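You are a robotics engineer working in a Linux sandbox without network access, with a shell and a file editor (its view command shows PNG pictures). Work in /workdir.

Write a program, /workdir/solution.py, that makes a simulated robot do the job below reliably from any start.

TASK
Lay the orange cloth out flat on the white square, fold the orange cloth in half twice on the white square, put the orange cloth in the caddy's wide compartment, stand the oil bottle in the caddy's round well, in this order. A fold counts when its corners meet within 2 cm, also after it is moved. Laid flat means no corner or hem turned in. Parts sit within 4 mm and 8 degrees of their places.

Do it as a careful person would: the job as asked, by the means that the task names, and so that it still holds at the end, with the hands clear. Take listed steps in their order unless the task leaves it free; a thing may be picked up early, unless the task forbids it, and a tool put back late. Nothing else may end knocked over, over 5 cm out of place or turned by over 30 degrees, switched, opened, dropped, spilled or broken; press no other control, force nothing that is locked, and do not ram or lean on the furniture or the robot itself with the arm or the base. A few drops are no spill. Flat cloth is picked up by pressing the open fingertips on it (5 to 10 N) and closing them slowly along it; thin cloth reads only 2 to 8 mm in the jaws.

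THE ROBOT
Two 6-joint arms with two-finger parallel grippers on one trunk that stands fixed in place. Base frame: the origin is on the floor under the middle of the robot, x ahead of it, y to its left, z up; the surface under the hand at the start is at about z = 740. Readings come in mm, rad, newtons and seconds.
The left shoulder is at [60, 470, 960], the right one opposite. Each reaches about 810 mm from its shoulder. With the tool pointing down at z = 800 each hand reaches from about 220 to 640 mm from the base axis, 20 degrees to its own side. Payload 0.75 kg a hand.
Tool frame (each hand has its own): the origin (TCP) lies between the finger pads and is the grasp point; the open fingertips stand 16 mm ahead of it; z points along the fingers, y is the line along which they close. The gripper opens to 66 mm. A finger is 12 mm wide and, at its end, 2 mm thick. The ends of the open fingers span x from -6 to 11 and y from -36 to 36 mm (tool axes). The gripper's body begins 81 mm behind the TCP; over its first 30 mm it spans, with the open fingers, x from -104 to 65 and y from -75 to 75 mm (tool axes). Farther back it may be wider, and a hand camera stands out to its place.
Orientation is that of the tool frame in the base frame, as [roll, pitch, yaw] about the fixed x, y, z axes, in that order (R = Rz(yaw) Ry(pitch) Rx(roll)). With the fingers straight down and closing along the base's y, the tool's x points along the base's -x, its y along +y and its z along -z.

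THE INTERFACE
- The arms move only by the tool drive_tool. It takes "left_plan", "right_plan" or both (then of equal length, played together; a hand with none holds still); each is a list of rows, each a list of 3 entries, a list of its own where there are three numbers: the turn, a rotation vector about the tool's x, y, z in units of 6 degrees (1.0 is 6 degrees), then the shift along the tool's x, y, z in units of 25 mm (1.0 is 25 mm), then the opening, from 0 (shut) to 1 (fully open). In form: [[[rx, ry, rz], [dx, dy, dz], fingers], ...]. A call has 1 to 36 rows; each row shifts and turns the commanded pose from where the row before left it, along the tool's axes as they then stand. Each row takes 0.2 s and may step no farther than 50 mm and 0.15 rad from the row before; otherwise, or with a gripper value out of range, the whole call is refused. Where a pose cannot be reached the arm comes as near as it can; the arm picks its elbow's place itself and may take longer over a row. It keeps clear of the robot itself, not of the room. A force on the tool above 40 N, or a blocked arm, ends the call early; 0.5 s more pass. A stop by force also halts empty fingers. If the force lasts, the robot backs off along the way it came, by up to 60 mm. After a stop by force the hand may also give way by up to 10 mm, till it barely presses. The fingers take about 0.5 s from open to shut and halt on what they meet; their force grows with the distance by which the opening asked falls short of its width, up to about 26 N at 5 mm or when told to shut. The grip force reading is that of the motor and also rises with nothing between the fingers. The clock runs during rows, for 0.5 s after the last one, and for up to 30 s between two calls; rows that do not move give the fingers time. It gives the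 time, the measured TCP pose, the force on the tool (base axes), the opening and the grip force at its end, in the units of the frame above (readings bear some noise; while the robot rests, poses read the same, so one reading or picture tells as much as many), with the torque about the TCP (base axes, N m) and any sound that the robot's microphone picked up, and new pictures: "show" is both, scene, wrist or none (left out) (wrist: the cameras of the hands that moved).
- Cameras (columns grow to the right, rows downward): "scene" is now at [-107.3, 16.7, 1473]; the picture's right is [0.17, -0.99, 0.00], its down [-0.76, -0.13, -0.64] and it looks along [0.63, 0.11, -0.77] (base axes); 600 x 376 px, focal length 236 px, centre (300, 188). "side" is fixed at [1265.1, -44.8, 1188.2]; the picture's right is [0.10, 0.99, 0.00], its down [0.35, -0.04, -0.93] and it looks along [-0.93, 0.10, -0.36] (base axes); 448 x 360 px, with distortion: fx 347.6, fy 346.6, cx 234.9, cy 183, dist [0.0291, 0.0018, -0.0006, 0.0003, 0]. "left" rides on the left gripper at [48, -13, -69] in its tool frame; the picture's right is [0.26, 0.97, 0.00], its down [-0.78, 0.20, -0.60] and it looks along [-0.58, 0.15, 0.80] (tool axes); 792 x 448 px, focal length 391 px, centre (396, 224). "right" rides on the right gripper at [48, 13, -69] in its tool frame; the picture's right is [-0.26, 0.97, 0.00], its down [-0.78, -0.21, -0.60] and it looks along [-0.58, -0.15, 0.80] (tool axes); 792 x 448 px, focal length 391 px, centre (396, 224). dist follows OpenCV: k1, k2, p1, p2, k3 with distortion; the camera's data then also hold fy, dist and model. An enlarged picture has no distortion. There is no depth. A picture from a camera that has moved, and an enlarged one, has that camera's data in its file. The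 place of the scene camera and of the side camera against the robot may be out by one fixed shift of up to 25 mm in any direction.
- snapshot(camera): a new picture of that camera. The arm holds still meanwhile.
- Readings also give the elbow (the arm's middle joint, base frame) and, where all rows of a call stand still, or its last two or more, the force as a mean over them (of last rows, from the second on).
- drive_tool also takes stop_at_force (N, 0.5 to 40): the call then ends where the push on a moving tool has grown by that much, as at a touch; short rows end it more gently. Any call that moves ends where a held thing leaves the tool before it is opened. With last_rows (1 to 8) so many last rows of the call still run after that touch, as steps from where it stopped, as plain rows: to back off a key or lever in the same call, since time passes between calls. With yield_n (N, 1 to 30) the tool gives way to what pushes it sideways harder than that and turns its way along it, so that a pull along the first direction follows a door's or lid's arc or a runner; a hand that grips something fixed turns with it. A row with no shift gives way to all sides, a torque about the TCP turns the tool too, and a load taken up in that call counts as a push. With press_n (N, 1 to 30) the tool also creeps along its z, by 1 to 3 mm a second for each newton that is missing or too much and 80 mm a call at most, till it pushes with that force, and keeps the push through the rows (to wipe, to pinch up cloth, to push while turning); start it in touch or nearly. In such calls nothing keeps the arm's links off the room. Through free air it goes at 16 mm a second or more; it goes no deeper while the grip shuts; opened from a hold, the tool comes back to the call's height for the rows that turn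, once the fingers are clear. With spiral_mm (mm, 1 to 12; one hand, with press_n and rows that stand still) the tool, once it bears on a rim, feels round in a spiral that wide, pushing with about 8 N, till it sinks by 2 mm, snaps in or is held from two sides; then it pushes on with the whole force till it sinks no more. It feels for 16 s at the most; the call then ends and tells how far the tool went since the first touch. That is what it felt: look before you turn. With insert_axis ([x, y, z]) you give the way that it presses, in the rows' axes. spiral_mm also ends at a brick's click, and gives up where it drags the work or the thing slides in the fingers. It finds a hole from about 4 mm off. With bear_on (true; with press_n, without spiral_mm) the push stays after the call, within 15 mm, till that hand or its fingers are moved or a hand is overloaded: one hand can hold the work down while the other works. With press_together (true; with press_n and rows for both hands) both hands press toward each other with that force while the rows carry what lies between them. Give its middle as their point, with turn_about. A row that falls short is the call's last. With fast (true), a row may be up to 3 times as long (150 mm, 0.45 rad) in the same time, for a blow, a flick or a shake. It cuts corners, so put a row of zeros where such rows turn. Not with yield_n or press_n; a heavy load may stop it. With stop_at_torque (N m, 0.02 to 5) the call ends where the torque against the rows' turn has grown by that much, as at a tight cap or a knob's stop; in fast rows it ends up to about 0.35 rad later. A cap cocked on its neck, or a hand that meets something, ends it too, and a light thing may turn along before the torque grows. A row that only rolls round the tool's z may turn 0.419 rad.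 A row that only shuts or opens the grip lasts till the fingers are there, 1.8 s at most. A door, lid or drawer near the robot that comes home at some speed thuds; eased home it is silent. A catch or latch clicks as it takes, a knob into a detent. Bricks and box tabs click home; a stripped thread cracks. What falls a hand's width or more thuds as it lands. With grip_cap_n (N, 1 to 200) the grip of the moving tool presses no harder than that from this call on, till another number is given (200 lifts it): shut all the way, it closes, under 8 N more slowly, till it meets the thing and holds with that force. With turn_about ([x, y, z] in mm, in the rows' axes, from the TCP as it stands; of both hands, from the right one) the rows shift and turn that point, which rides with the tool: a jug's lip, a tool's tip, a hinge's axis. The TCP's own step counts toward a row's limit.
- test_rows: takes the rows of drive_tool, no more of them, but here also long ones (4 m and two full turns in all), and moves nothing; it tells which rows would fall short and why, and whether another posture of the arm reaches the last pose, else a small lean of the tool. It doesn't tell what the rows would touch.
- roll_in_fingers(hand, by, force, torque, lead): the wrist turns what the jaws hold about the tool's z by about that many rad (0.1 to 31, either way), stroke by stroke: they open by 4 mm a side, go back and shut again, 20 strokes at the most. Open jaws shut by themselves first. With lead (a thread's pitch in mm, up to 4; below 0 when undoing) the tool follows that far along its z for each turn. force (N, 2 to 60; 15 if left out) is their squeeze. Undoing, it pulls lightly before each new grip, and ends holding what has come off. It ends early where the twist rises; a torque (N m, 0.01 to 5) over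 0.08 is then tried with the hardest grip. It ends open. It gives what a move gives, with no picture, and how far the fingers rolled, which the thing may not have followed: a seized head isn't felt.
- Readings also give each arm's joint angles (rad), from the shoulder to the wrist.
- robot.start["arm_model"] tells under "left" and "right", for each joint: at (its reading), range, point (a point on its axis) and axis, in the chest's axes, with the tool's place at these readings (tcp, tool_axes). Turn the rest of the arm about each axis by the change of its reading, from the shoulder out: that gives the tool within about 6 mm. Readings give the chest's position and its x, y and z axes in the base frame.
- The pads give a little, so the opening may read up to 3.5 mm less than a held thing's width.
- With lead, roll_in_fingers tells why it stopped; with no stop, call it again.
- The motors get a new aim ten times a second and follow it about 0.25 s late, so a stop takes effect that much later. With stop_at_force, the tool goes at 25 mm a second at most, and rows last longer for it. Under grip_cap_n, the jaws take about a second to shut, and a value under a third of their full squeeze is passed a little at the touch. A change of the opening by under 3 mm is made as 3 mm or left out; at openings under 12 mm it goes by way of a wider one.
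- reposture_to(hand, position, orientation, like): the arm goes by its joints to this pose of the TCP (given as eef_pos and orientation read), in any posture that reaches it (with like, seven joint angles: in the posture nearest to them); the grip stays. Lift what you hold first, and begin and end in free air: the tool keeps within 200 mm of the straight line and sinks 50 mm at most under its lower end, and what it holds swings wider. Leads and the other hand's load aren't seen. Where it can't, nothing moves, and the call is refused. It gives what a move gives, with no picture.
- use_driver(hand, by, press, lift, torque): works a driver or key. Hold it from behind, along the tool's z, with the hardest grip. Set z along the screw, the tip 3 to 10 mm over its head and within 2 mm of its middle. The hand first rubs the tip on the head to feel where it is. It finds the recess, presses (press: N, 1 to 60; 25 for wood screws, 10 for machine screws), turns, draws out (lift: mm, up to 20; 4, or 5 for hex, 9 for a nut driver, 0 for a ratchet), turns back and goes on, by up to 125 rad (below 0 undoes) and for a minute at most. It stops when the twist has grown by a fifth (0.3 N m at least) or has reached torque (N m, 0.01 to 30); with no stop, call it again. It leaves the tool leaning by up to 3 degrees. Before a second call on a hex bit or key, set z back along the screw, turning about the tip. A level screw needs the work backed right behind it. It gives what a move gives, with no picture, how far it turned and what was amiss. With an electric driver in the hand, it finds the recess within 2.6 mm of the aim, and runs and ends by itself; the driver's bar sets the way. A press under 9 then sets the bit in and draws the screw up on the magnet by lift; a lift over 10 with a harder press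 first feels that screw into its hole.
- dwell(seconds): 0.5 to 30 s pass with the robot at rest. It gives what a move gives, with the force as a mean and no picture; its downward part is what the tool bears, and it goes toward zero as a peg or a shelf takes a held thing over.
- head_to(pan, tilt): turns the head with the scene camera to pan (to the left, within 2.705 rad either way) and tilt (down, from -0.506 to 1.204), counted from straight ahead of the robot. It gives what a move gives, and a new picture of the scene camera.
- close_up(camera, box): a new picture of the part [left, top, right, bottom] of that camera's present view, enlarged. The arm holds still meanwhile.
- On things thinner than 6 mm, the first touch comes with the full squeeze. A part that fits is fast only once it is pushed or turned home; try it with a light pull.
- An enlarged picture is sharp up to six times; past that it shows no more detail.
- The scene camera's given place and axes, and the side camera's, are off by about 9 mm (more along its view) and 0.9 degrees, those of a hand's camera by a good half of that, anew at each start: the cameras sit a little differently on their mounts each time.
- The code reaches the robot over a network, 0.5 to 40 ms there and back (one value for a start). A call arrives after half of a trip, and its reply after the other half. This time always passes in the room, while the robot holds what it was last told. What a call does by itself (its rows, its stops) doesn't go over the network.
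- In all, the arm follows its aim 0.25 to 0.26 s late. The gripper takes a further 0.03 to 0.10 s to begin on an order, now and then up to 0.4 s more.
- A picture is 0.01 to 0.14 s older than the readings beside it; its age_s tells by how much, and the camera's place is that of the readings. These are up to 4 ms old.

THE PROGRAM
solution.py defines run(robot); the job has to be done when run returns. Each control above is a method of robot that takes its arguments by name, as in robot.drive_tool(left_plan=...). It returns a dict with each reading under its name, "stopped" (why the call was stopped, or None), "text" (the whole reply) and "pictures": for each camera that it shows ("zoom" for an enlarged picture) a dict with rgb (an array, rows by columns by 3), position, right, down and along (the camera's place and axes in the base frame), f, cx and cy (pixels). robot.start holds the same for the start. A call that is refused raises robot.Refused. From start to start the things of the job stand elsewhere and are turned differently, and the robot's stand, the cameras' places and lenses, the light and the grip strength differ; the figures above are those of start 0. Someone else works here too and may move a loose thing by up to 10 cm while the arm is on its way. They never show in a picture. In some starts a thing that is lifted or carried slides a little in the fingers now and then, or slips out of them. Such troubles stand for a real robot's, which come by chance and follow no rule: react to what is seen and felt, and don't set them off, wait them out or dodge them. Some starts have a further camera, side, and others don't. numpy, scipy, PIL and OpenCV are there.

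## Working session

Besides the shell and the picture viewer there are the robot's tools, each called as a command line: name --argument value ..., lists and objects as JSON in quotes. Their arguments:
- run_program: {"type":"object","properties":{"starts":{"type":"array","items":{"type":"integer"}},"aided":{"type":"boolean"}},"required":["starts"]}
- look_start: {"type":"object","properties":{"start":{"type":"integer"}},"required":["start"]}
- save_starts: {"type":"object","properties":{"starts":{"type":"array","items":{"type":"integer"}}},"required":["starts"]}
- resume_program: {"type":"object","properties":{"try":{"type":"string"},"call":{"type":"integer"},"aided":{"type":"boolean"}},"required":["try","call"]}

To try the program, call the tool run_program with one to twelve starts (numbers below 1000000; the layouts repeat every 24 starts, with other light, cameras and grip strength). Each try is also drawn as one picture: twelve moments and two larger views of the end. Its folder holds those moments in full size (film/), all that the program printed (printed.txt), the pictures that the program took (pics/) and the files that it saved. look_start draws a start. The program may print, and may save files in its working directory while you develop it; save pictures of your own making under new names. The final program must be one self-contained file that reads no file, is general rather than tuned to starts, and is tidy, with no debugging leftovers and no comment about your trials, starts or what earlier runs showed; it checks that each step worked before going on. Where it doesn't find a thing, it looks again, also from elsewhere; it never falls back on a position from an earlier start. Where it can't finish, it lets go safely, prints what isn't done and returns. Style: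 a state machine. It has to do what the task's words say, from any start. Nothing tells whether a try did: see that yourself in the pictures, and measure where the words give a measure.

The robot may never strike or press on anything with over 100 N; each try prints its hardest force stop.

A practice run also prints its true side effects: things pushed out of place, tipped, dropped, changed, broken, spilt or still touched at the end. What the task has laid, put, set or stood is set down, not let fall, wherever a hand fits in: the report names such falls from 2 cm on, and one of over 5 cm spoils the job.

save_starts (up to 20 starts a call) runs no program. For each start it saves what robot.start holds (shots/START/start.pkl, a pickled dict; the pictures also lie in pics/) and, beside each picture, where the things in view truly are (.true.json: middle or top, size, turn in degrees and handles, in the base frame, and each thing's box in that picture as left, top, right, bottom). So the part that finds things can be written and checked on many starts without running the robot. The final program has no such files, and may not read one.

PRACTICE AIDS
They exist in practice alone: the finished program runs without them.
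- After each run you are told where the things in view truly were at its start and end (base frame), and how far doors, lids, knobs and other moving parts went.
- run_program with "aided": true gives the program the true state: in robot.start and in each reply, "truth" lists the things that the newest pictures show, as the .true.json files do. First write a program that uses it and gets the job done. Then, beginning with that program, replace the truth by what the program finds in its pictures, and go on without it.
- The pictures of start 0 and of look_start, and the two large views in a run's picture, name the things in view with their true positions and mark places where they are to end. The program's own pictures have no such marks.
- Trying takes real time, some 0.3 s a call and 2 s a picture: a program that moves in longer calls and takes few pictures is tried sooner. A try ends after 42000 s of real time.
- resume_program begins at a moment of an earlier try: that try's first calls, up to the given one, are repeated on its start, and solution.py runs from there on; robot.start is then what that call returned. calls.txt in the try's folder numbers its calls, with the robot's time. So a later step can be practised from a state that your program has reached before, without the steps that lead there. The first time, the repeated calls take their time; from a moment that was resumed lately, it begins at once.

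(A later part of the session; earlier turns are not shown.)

View /workdir/pics/m_q.png

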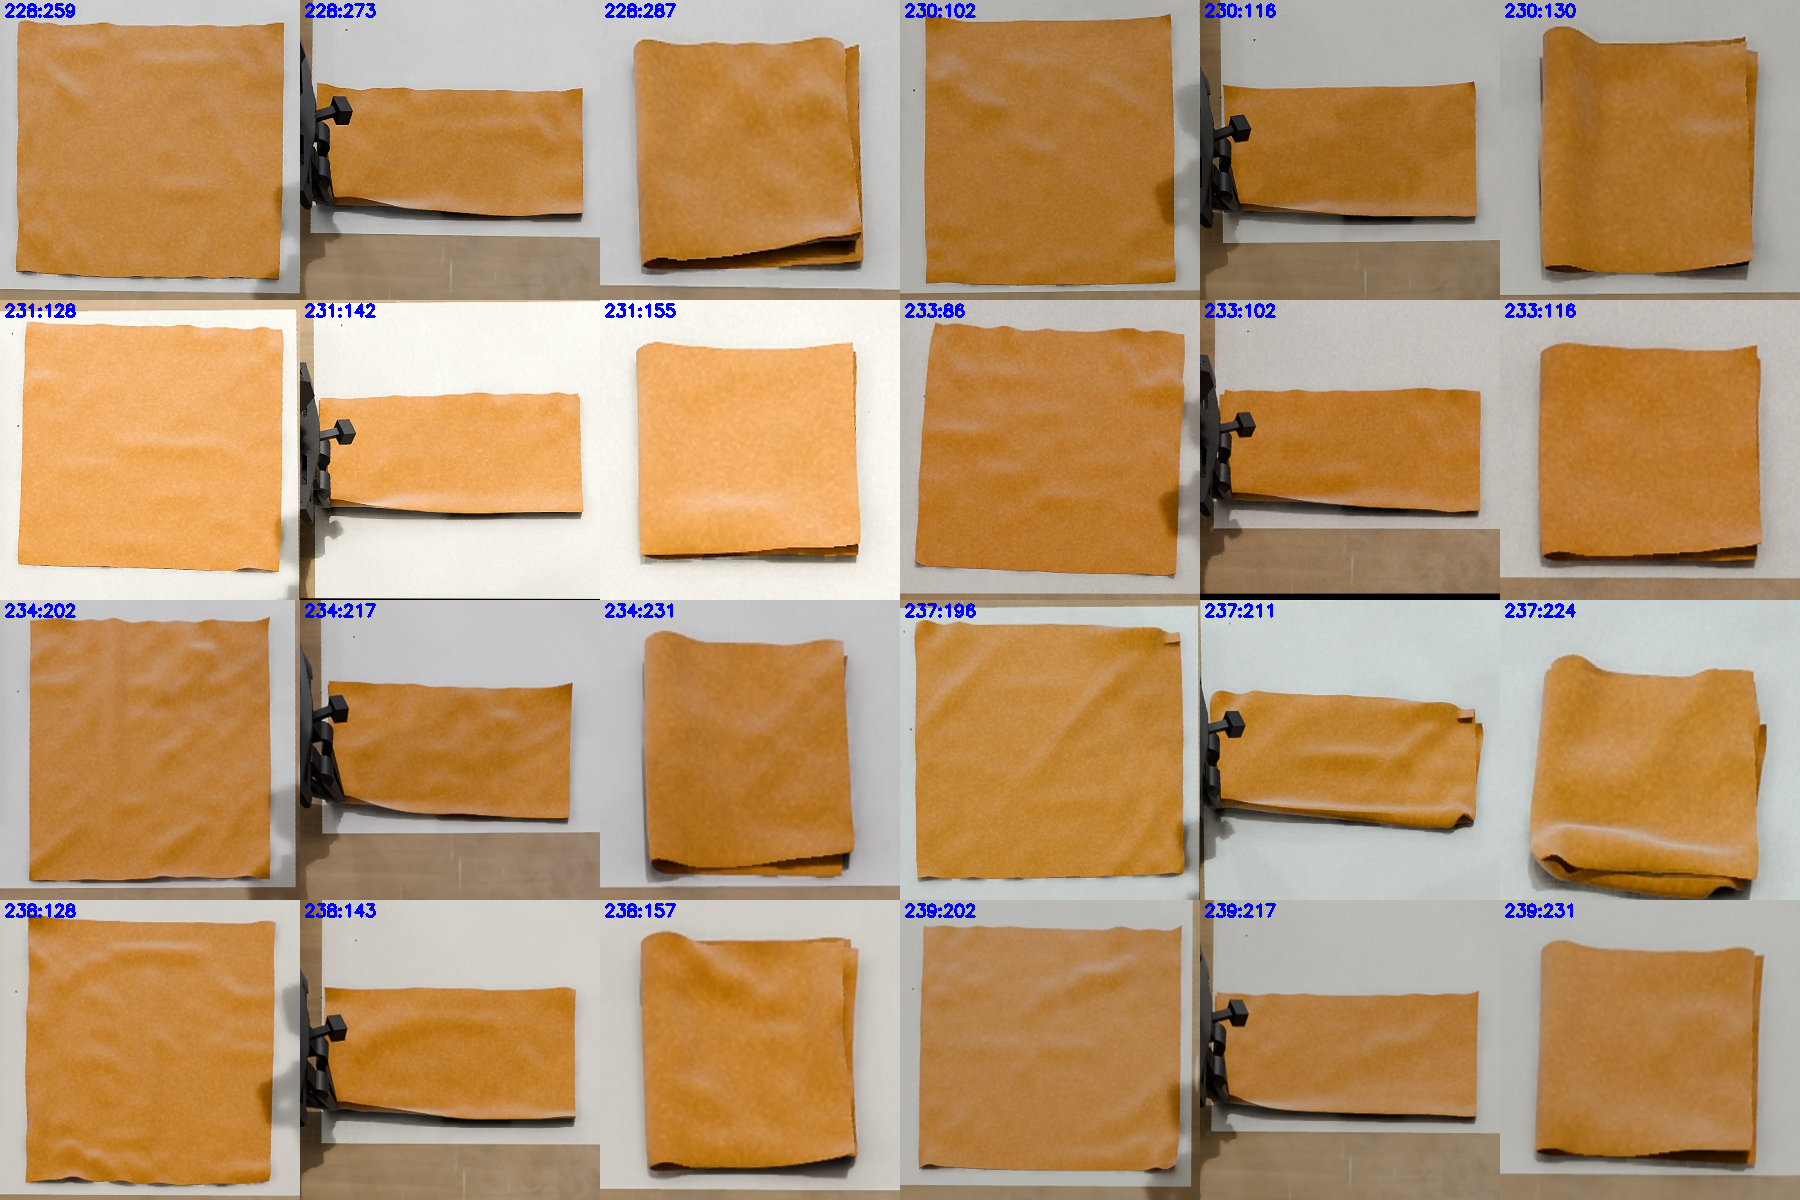

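View /workdir/pics/m_close.png

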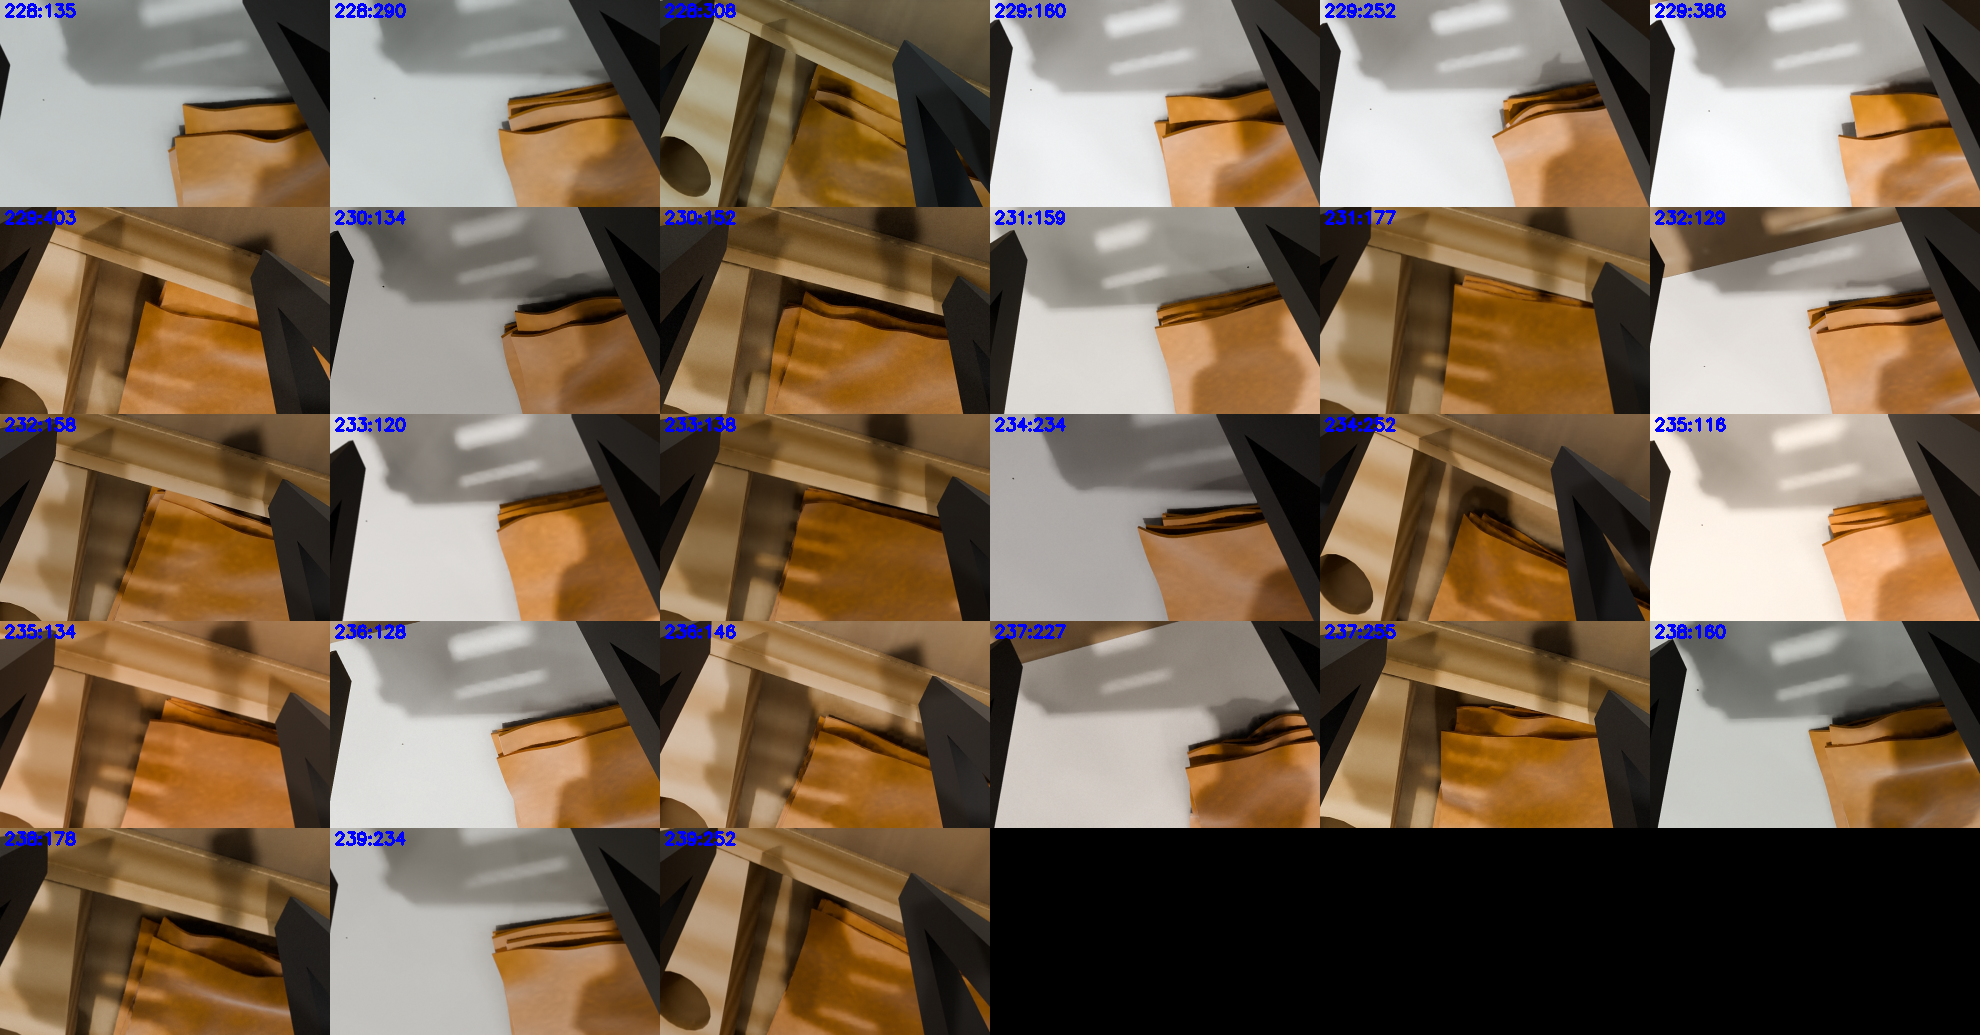

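```bash
cd /workdir && cmp solution.py old/v20/final_073.py && echo same && ls && wc -l solution.py && cat zz.py && cat zq.py
```

```text
same
__pycache__
an1.py
an10.py
an100.py
an101.py
an102.py
an103.py
an104.py
an105.py
an106.py
an107.py
an108.py
an109.py
an11.py
an110.py
an111.py
an112.py
an113.py
an114.py
an115.py
an116.py
an117.py
an118.py
an119.py
an12.py
an120.py
an13.py
an14.py
an15.py
an16.py
an17.py
an2.py
an28.py
an29.py
an3.py
an30.py
an31.py
an32.py
an33.py
an34.py
an35.py
an36.py
an37.py
an38.py
an39.py
an4.py
an40.py
an41.py
an42.py
an43.py
an44.py
an45.py
an46.py
an47.py
an48.py
an49.py
an5.py
an50.py
an51.py
an52.py
an53.py
an54.py
an55.py
an56.py
an57.py
an58.py
an59.py
an6.py
an60.py
an61.py
an62.py
an63.py
an64.py
an65.py
an66.py
an67.py
an68.py
an69.py
an7.py
an70.py
an71.py
an72.py
an73.py
an74.py
an75.py
an76.py
an77.py
an78.py
an79.py
an8.py
an80.py
an81.py
an82.py
an83.py
an84.py
an85.py
an86.py
an87.py
an88.py
an89.py
an9.py
an90.py
an91.py
an92.py
an93.py
an94.py
an95.py
an96.py
an97.py
an98.py
an99.py
build.sh
cm.py
ed.py
fanreg.pkl
fans.pkl
final.sh
flats.pkl
fm.sh
fv.sh
lib.py
mk.sh
mont.py
ms.sh
old
pics
pv.sh
pz.py
quarters.pkl
runs
seq.sh
shots
sl.sh
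solution.py
src
stacks.pkl
start0
sur
t1.py
t2.py
tips.pkl
tops.pkl
v.sh
vz.py
xv.sh
zq.py
zs.sh
zz.py
2044 solution.py
# zz.py RUN_START first last [cols W]: montage of an unaided run's zoom pictures
import sys,glob,cv2,numpy as np,json
D=f'/workdir/runs/{sys.argv[1]}/pics/'; a,b=int(sys.argv[2]),int(sys.argv[3]); cols=int(sys.argv[4]) if len(sys.argv)>4 else 5; W=int(sys.argv[5]) if len(sys.argv)>5 else 360
fs=sorted(glob.glob(D+'*_zoom.png')); ns=[int(f[-12:-9]) for f in fs]; ims=[]
for f,n in zip(fs,ns):
    if a<=n<=b and (n-1 in ns) and (n-2 not in ns or n-3 in ns):
        im=cv2.imread(f); im=cv2.resize(im,(W,W*376//600),interpolation=cv2.INTER_AREA); cv2.putText(im,str(n),(4,16),0,.55,(255,0,0),2); ims.append(im)
while len(ims)%cols: ims.append(ims[0]*0)
cv2.imwrite('/workdir/pics/m.png',np.vstack([np.hstack(ims[i:i+cols]) for i in range(0,len(ims),cols)]))
# zq.py RUN: for an unaided run, the last flat / strip / quarter pictures, rectified crops
import sys,glob,cv2,numpy as np,json,re
rows=[]
for D in sorted(glob.glob(f'/workdir/runs/{sys.argv[1]}_start*/'),key=lambda d:int(d.split('start')[1][:-1])):
    if len(sys.argv)>2 and D.split('start')[1][:-1] not in sys.argv[2:]: continue
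    fs=sorted(glob.glob(D+'pics/*_zoom.png')); ns=[int(f[-12:-9]) for f in fs]; seq=[]
    for f,n in zip(fs,ns):
        if not(n-1 in ns and n-2 not in ns): continue
        c=json.load(open(f[:-3]+'json')); im=cv2.imread(f); l=np.log(im.astype(float)+6); m=((l[...,2]-l[...,0])>.75)&(im[...,2]>110)
        m=cv2.morphologyEx(m.astype(np.uint8),cv2.MORPH_OPEN,np.ones((5,5))); k,lab,st,ce=cv2.connectedComponentsWithStats(m)
        if k<2: continue
        j=1+np.argmax(st[1:,4]); v,u=np.nonzero(lab==j); g=lambda k:np.array(c[k]); d=g('along')+np.outer((u-c['cx'])/c['f'],g('right'))+np.outer((v-c['cy'])/c['f'],g('down'))
        P=(g('position')+d*((742-g('position')[2])/d[:,2:]))[:,:2]; sz=np.ptp(P,axis=0); seq.append((n,im,c,(P.min(0)+P.max(0))/2,sz))
    q=[i for i in range(1,len(seq)) if seq[i][4].max()<215 and seq[i-1][4][1]>230 and seq[i-1][4][0]<200 and i>1 and seq[i-2][4].min()>270]
    if not q: continue
    i=q[-1]; row=[]
    for (n,im,c,M,sz),R in zip([seq[i-2],seq[i-1],seq[i],seq[min(i+1,len(seq)-1)]],(185,185,110,110)):
        a=np.linspace(R,-R,300); X,Y=np.meshgrid(a+M[0],a+M[1],indexing='ij'); g=lambda k:np.array(c[k]); d=np.stack([X,Y,X*0+742],-1)-g('position')
        u=c['cx']+c['f']*(d@g('right'))/(d@g('along')); v=c['cy']+c['f']*(d@g('down'))/(d@g('along'))
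        r=cv2.remap(im,u.astype(np.float32),v.astype(np.float32),cv2.INTER_LINEAR); cv2.putText(r,D.split('start')[1][:-1]+':%d'%n,(4,16),0,.55,(255,0,0),2); row.append(r)
    rows.append(np.hstack([row[0],row[1],row[3]]))
if len(rows)%2: rows.append(rows[0]*0)
cv2.imwrite('/workdir/pics/m.png',np.vstack([np.hstack(rows[i:i+2]) for i in range(0,len(rows),2)]))
```

```bash
cd /workdir && python3 zz.py 073_start232 0 400 6 330 && cp pics/m.png pics/m232.png && python3 zz.py 073_start235 0 400 6 330 && cp pics/m.png pics/m235.png && python3 zz.py 073_start236 0 400 6 330 && cp pics/m.png pics/m236.png && python3 zz.py 073_start229 0 400 6 330 && cp pics/m.png pics/m229.png; ls runs | tail -15
```

```text
072_start225
072_start226
072_start227
073_start228
073_start229
073_start230
073_start231
073_start232
073_start233
073_start234
073_start235
073_start236
073_start237
073_start238
073_start239
```

View /workdir/pics/m232.png

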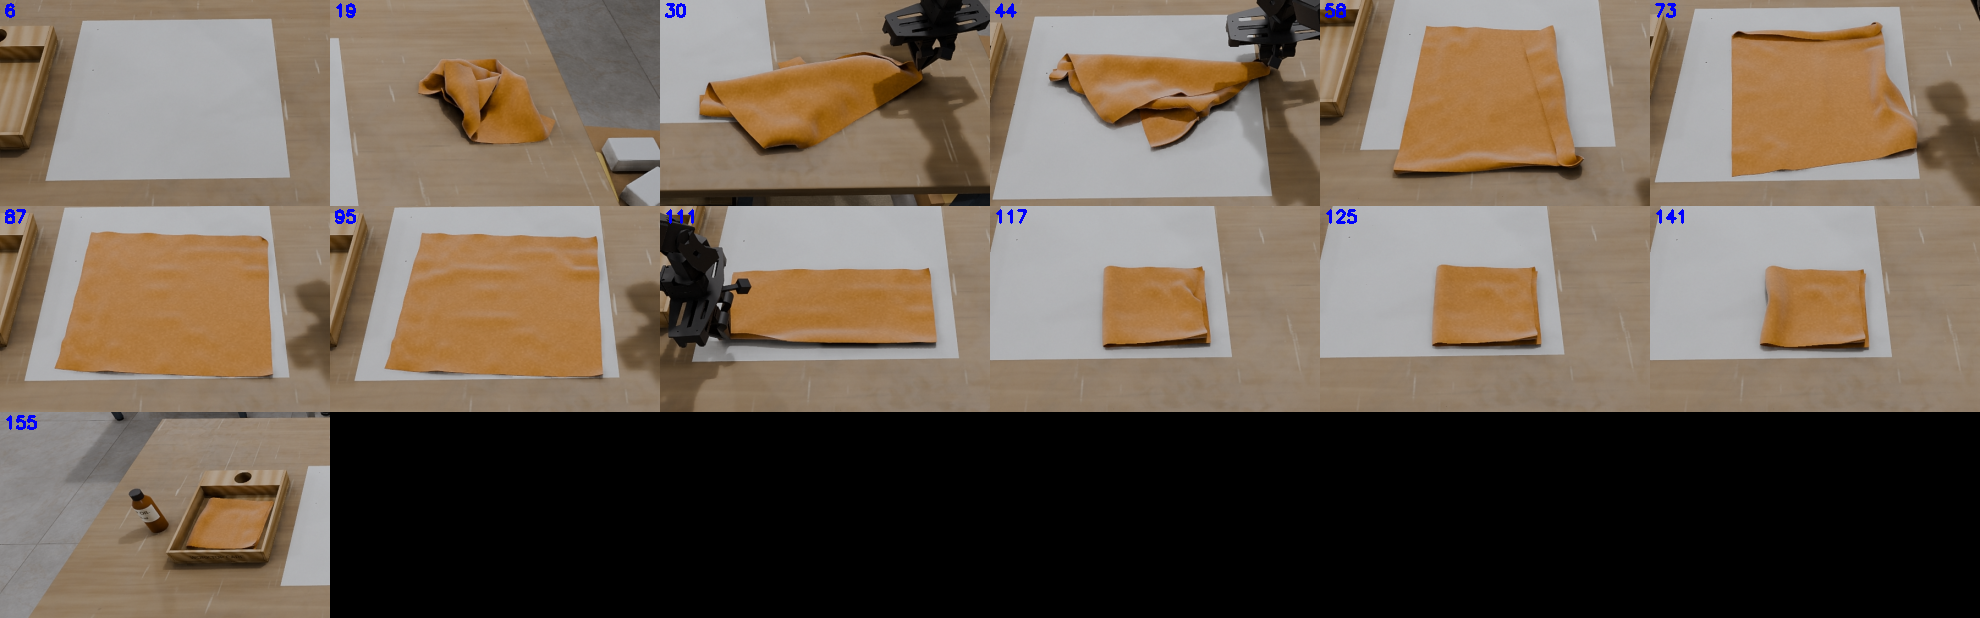

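View /workdir/pics/m235.png

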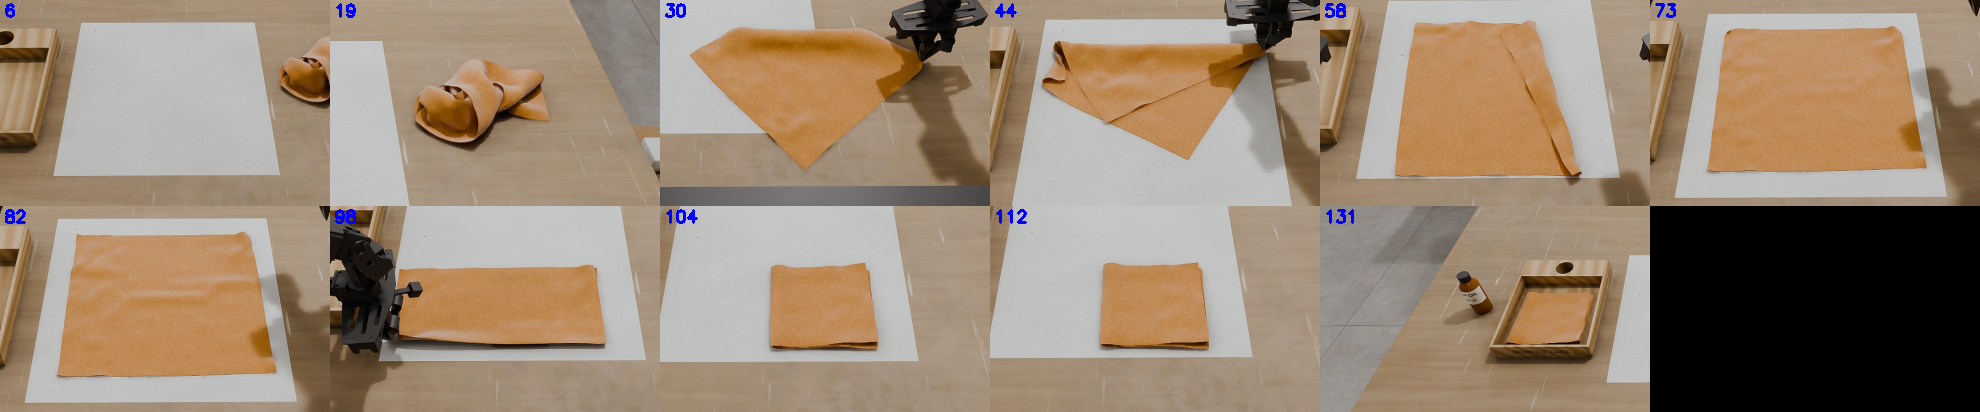

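View /workdir/pics/m236.png

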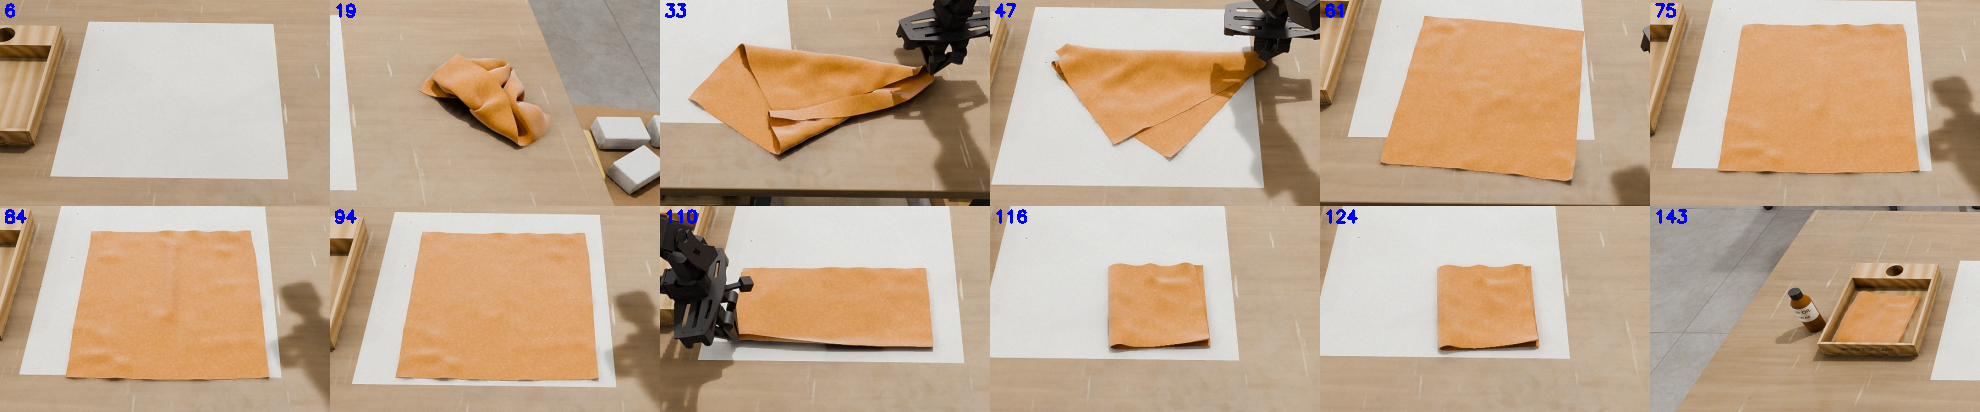

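View /workdir/pics/m229.png

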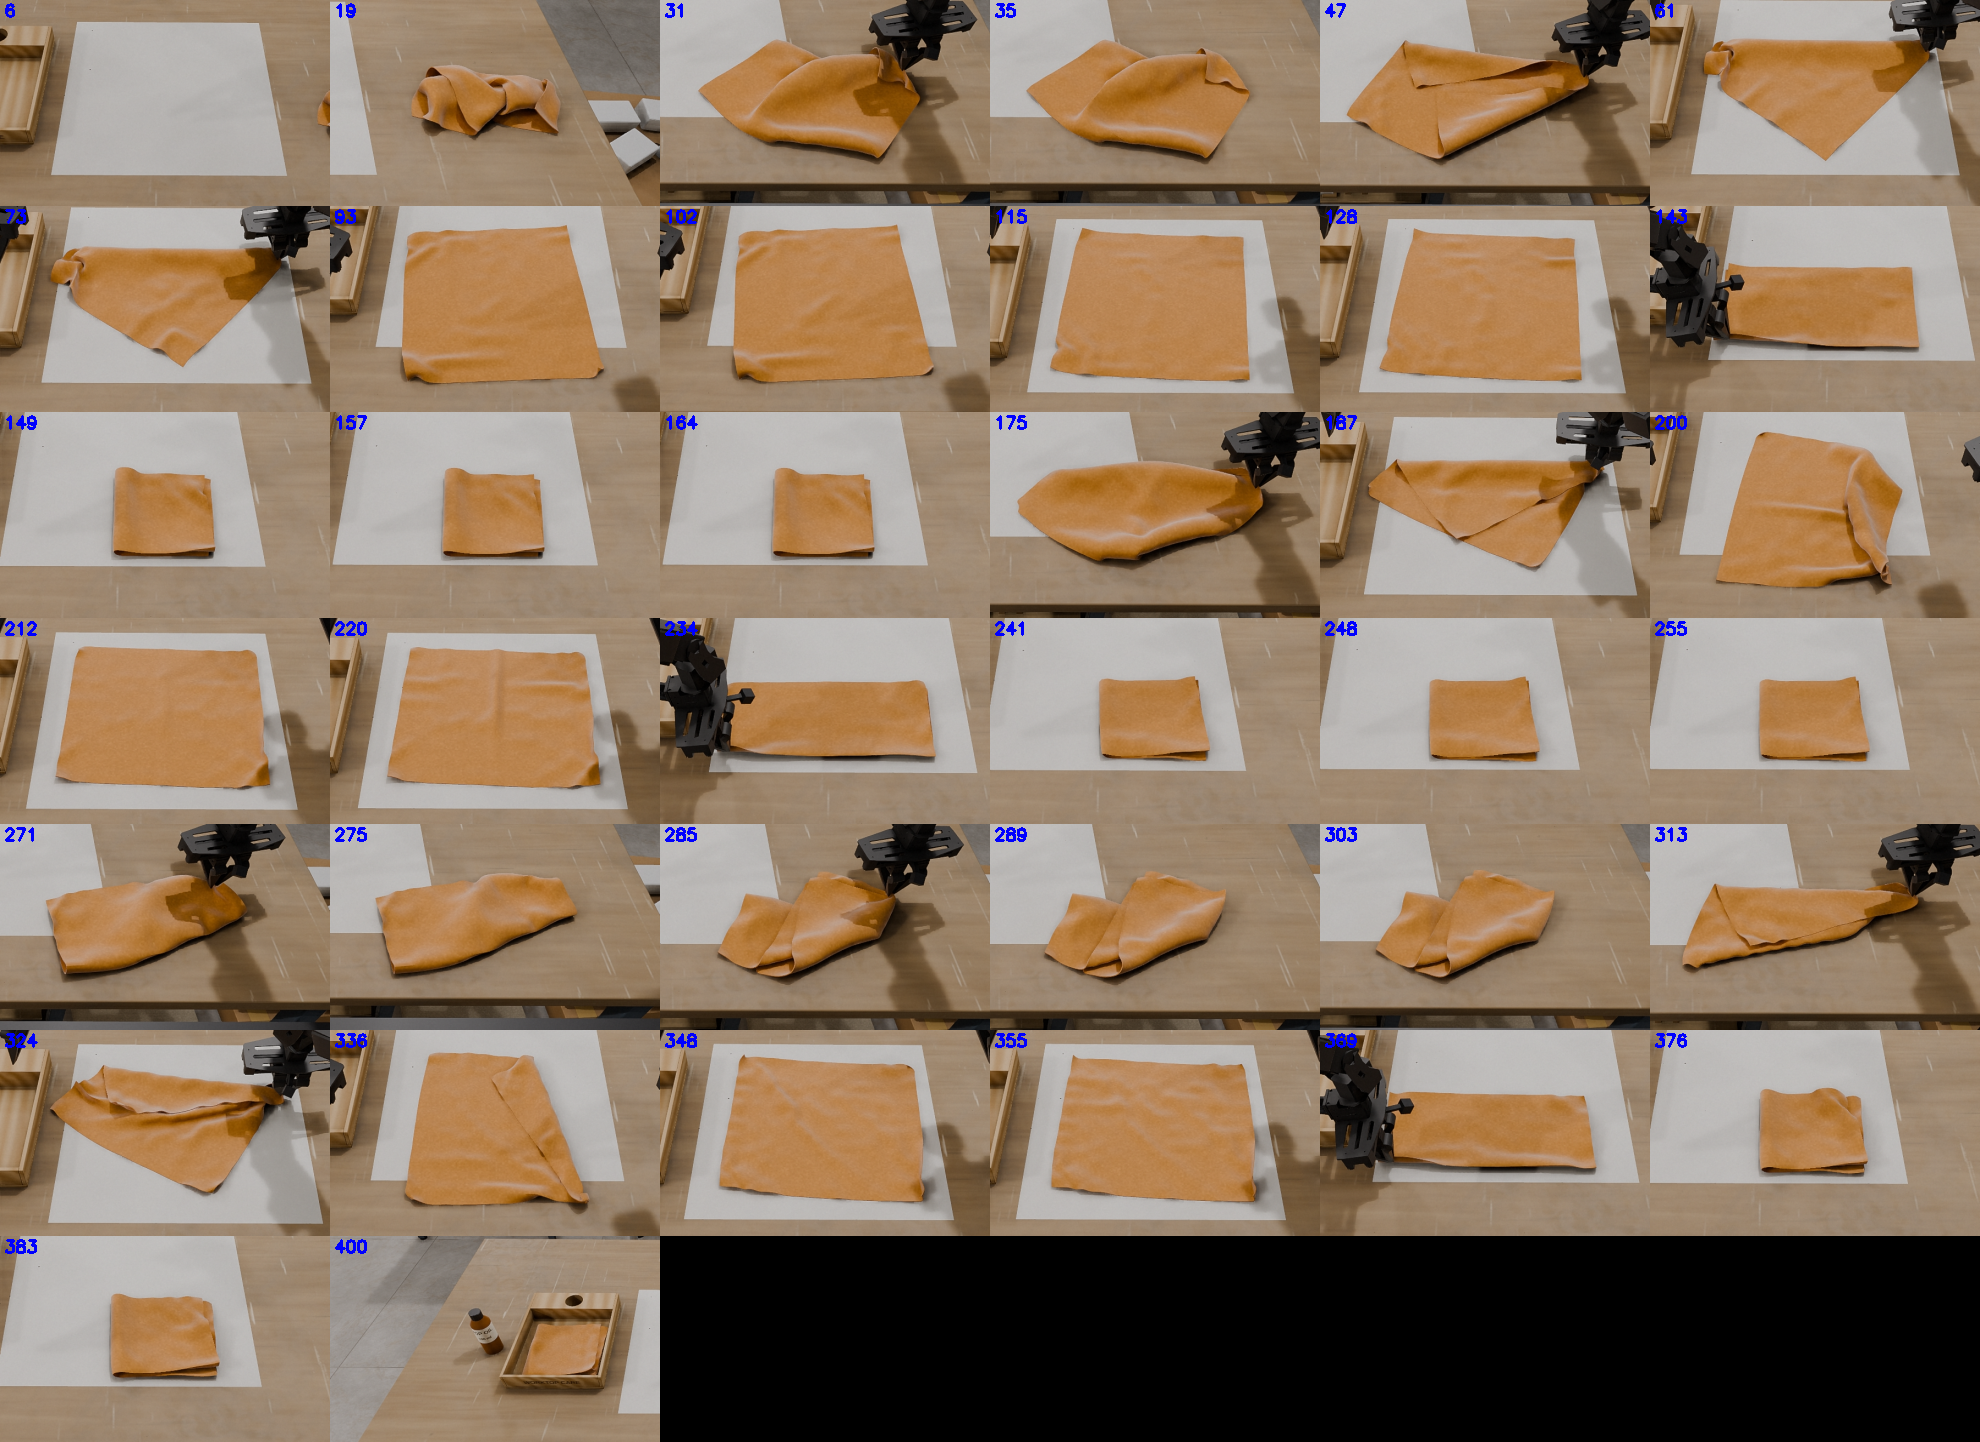

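```bash
cd /workdir && for s in 228 234 237 239; do python3 zz.py 073_start$s 0 600 7 280 && cp pics/m.png pics/m$s.png; done; for s in $(seq 228 239); do echo $s $(wc -l < runs/073_start$s/calls.txt) $(tail -1 runs/073_start$s/calls.txt | cut -c1-100); done; ls runs/073_start228; head -5 runs/073_start228/calls.txt | cut -c1-300
```

```text
228 291 291 487.8 s close_up
229 380 380 650.6 s close_up
230 149 149 249.3 s close_up
231 171 171 276.6 s close_up
232 154 154 261.9 s close_up
233 137 137 227.3 s close_up
234 240 240 401.0 s close_up
235 133 133 220.2 s close_up
236 144 144 235.2 s close_up
237 243 243 386.9 s close_up
238 173 173 281.2 s close_up
239 240 240 391.4 s close_up
calls.txt
film
film.png
pics
printed.txt
solution.py
1 0.8 s reposture_to
2 1.5 s reposture_to
3 3.9 s drive_tool
4 5.0 s head_to
5 5.1 s close_up
```

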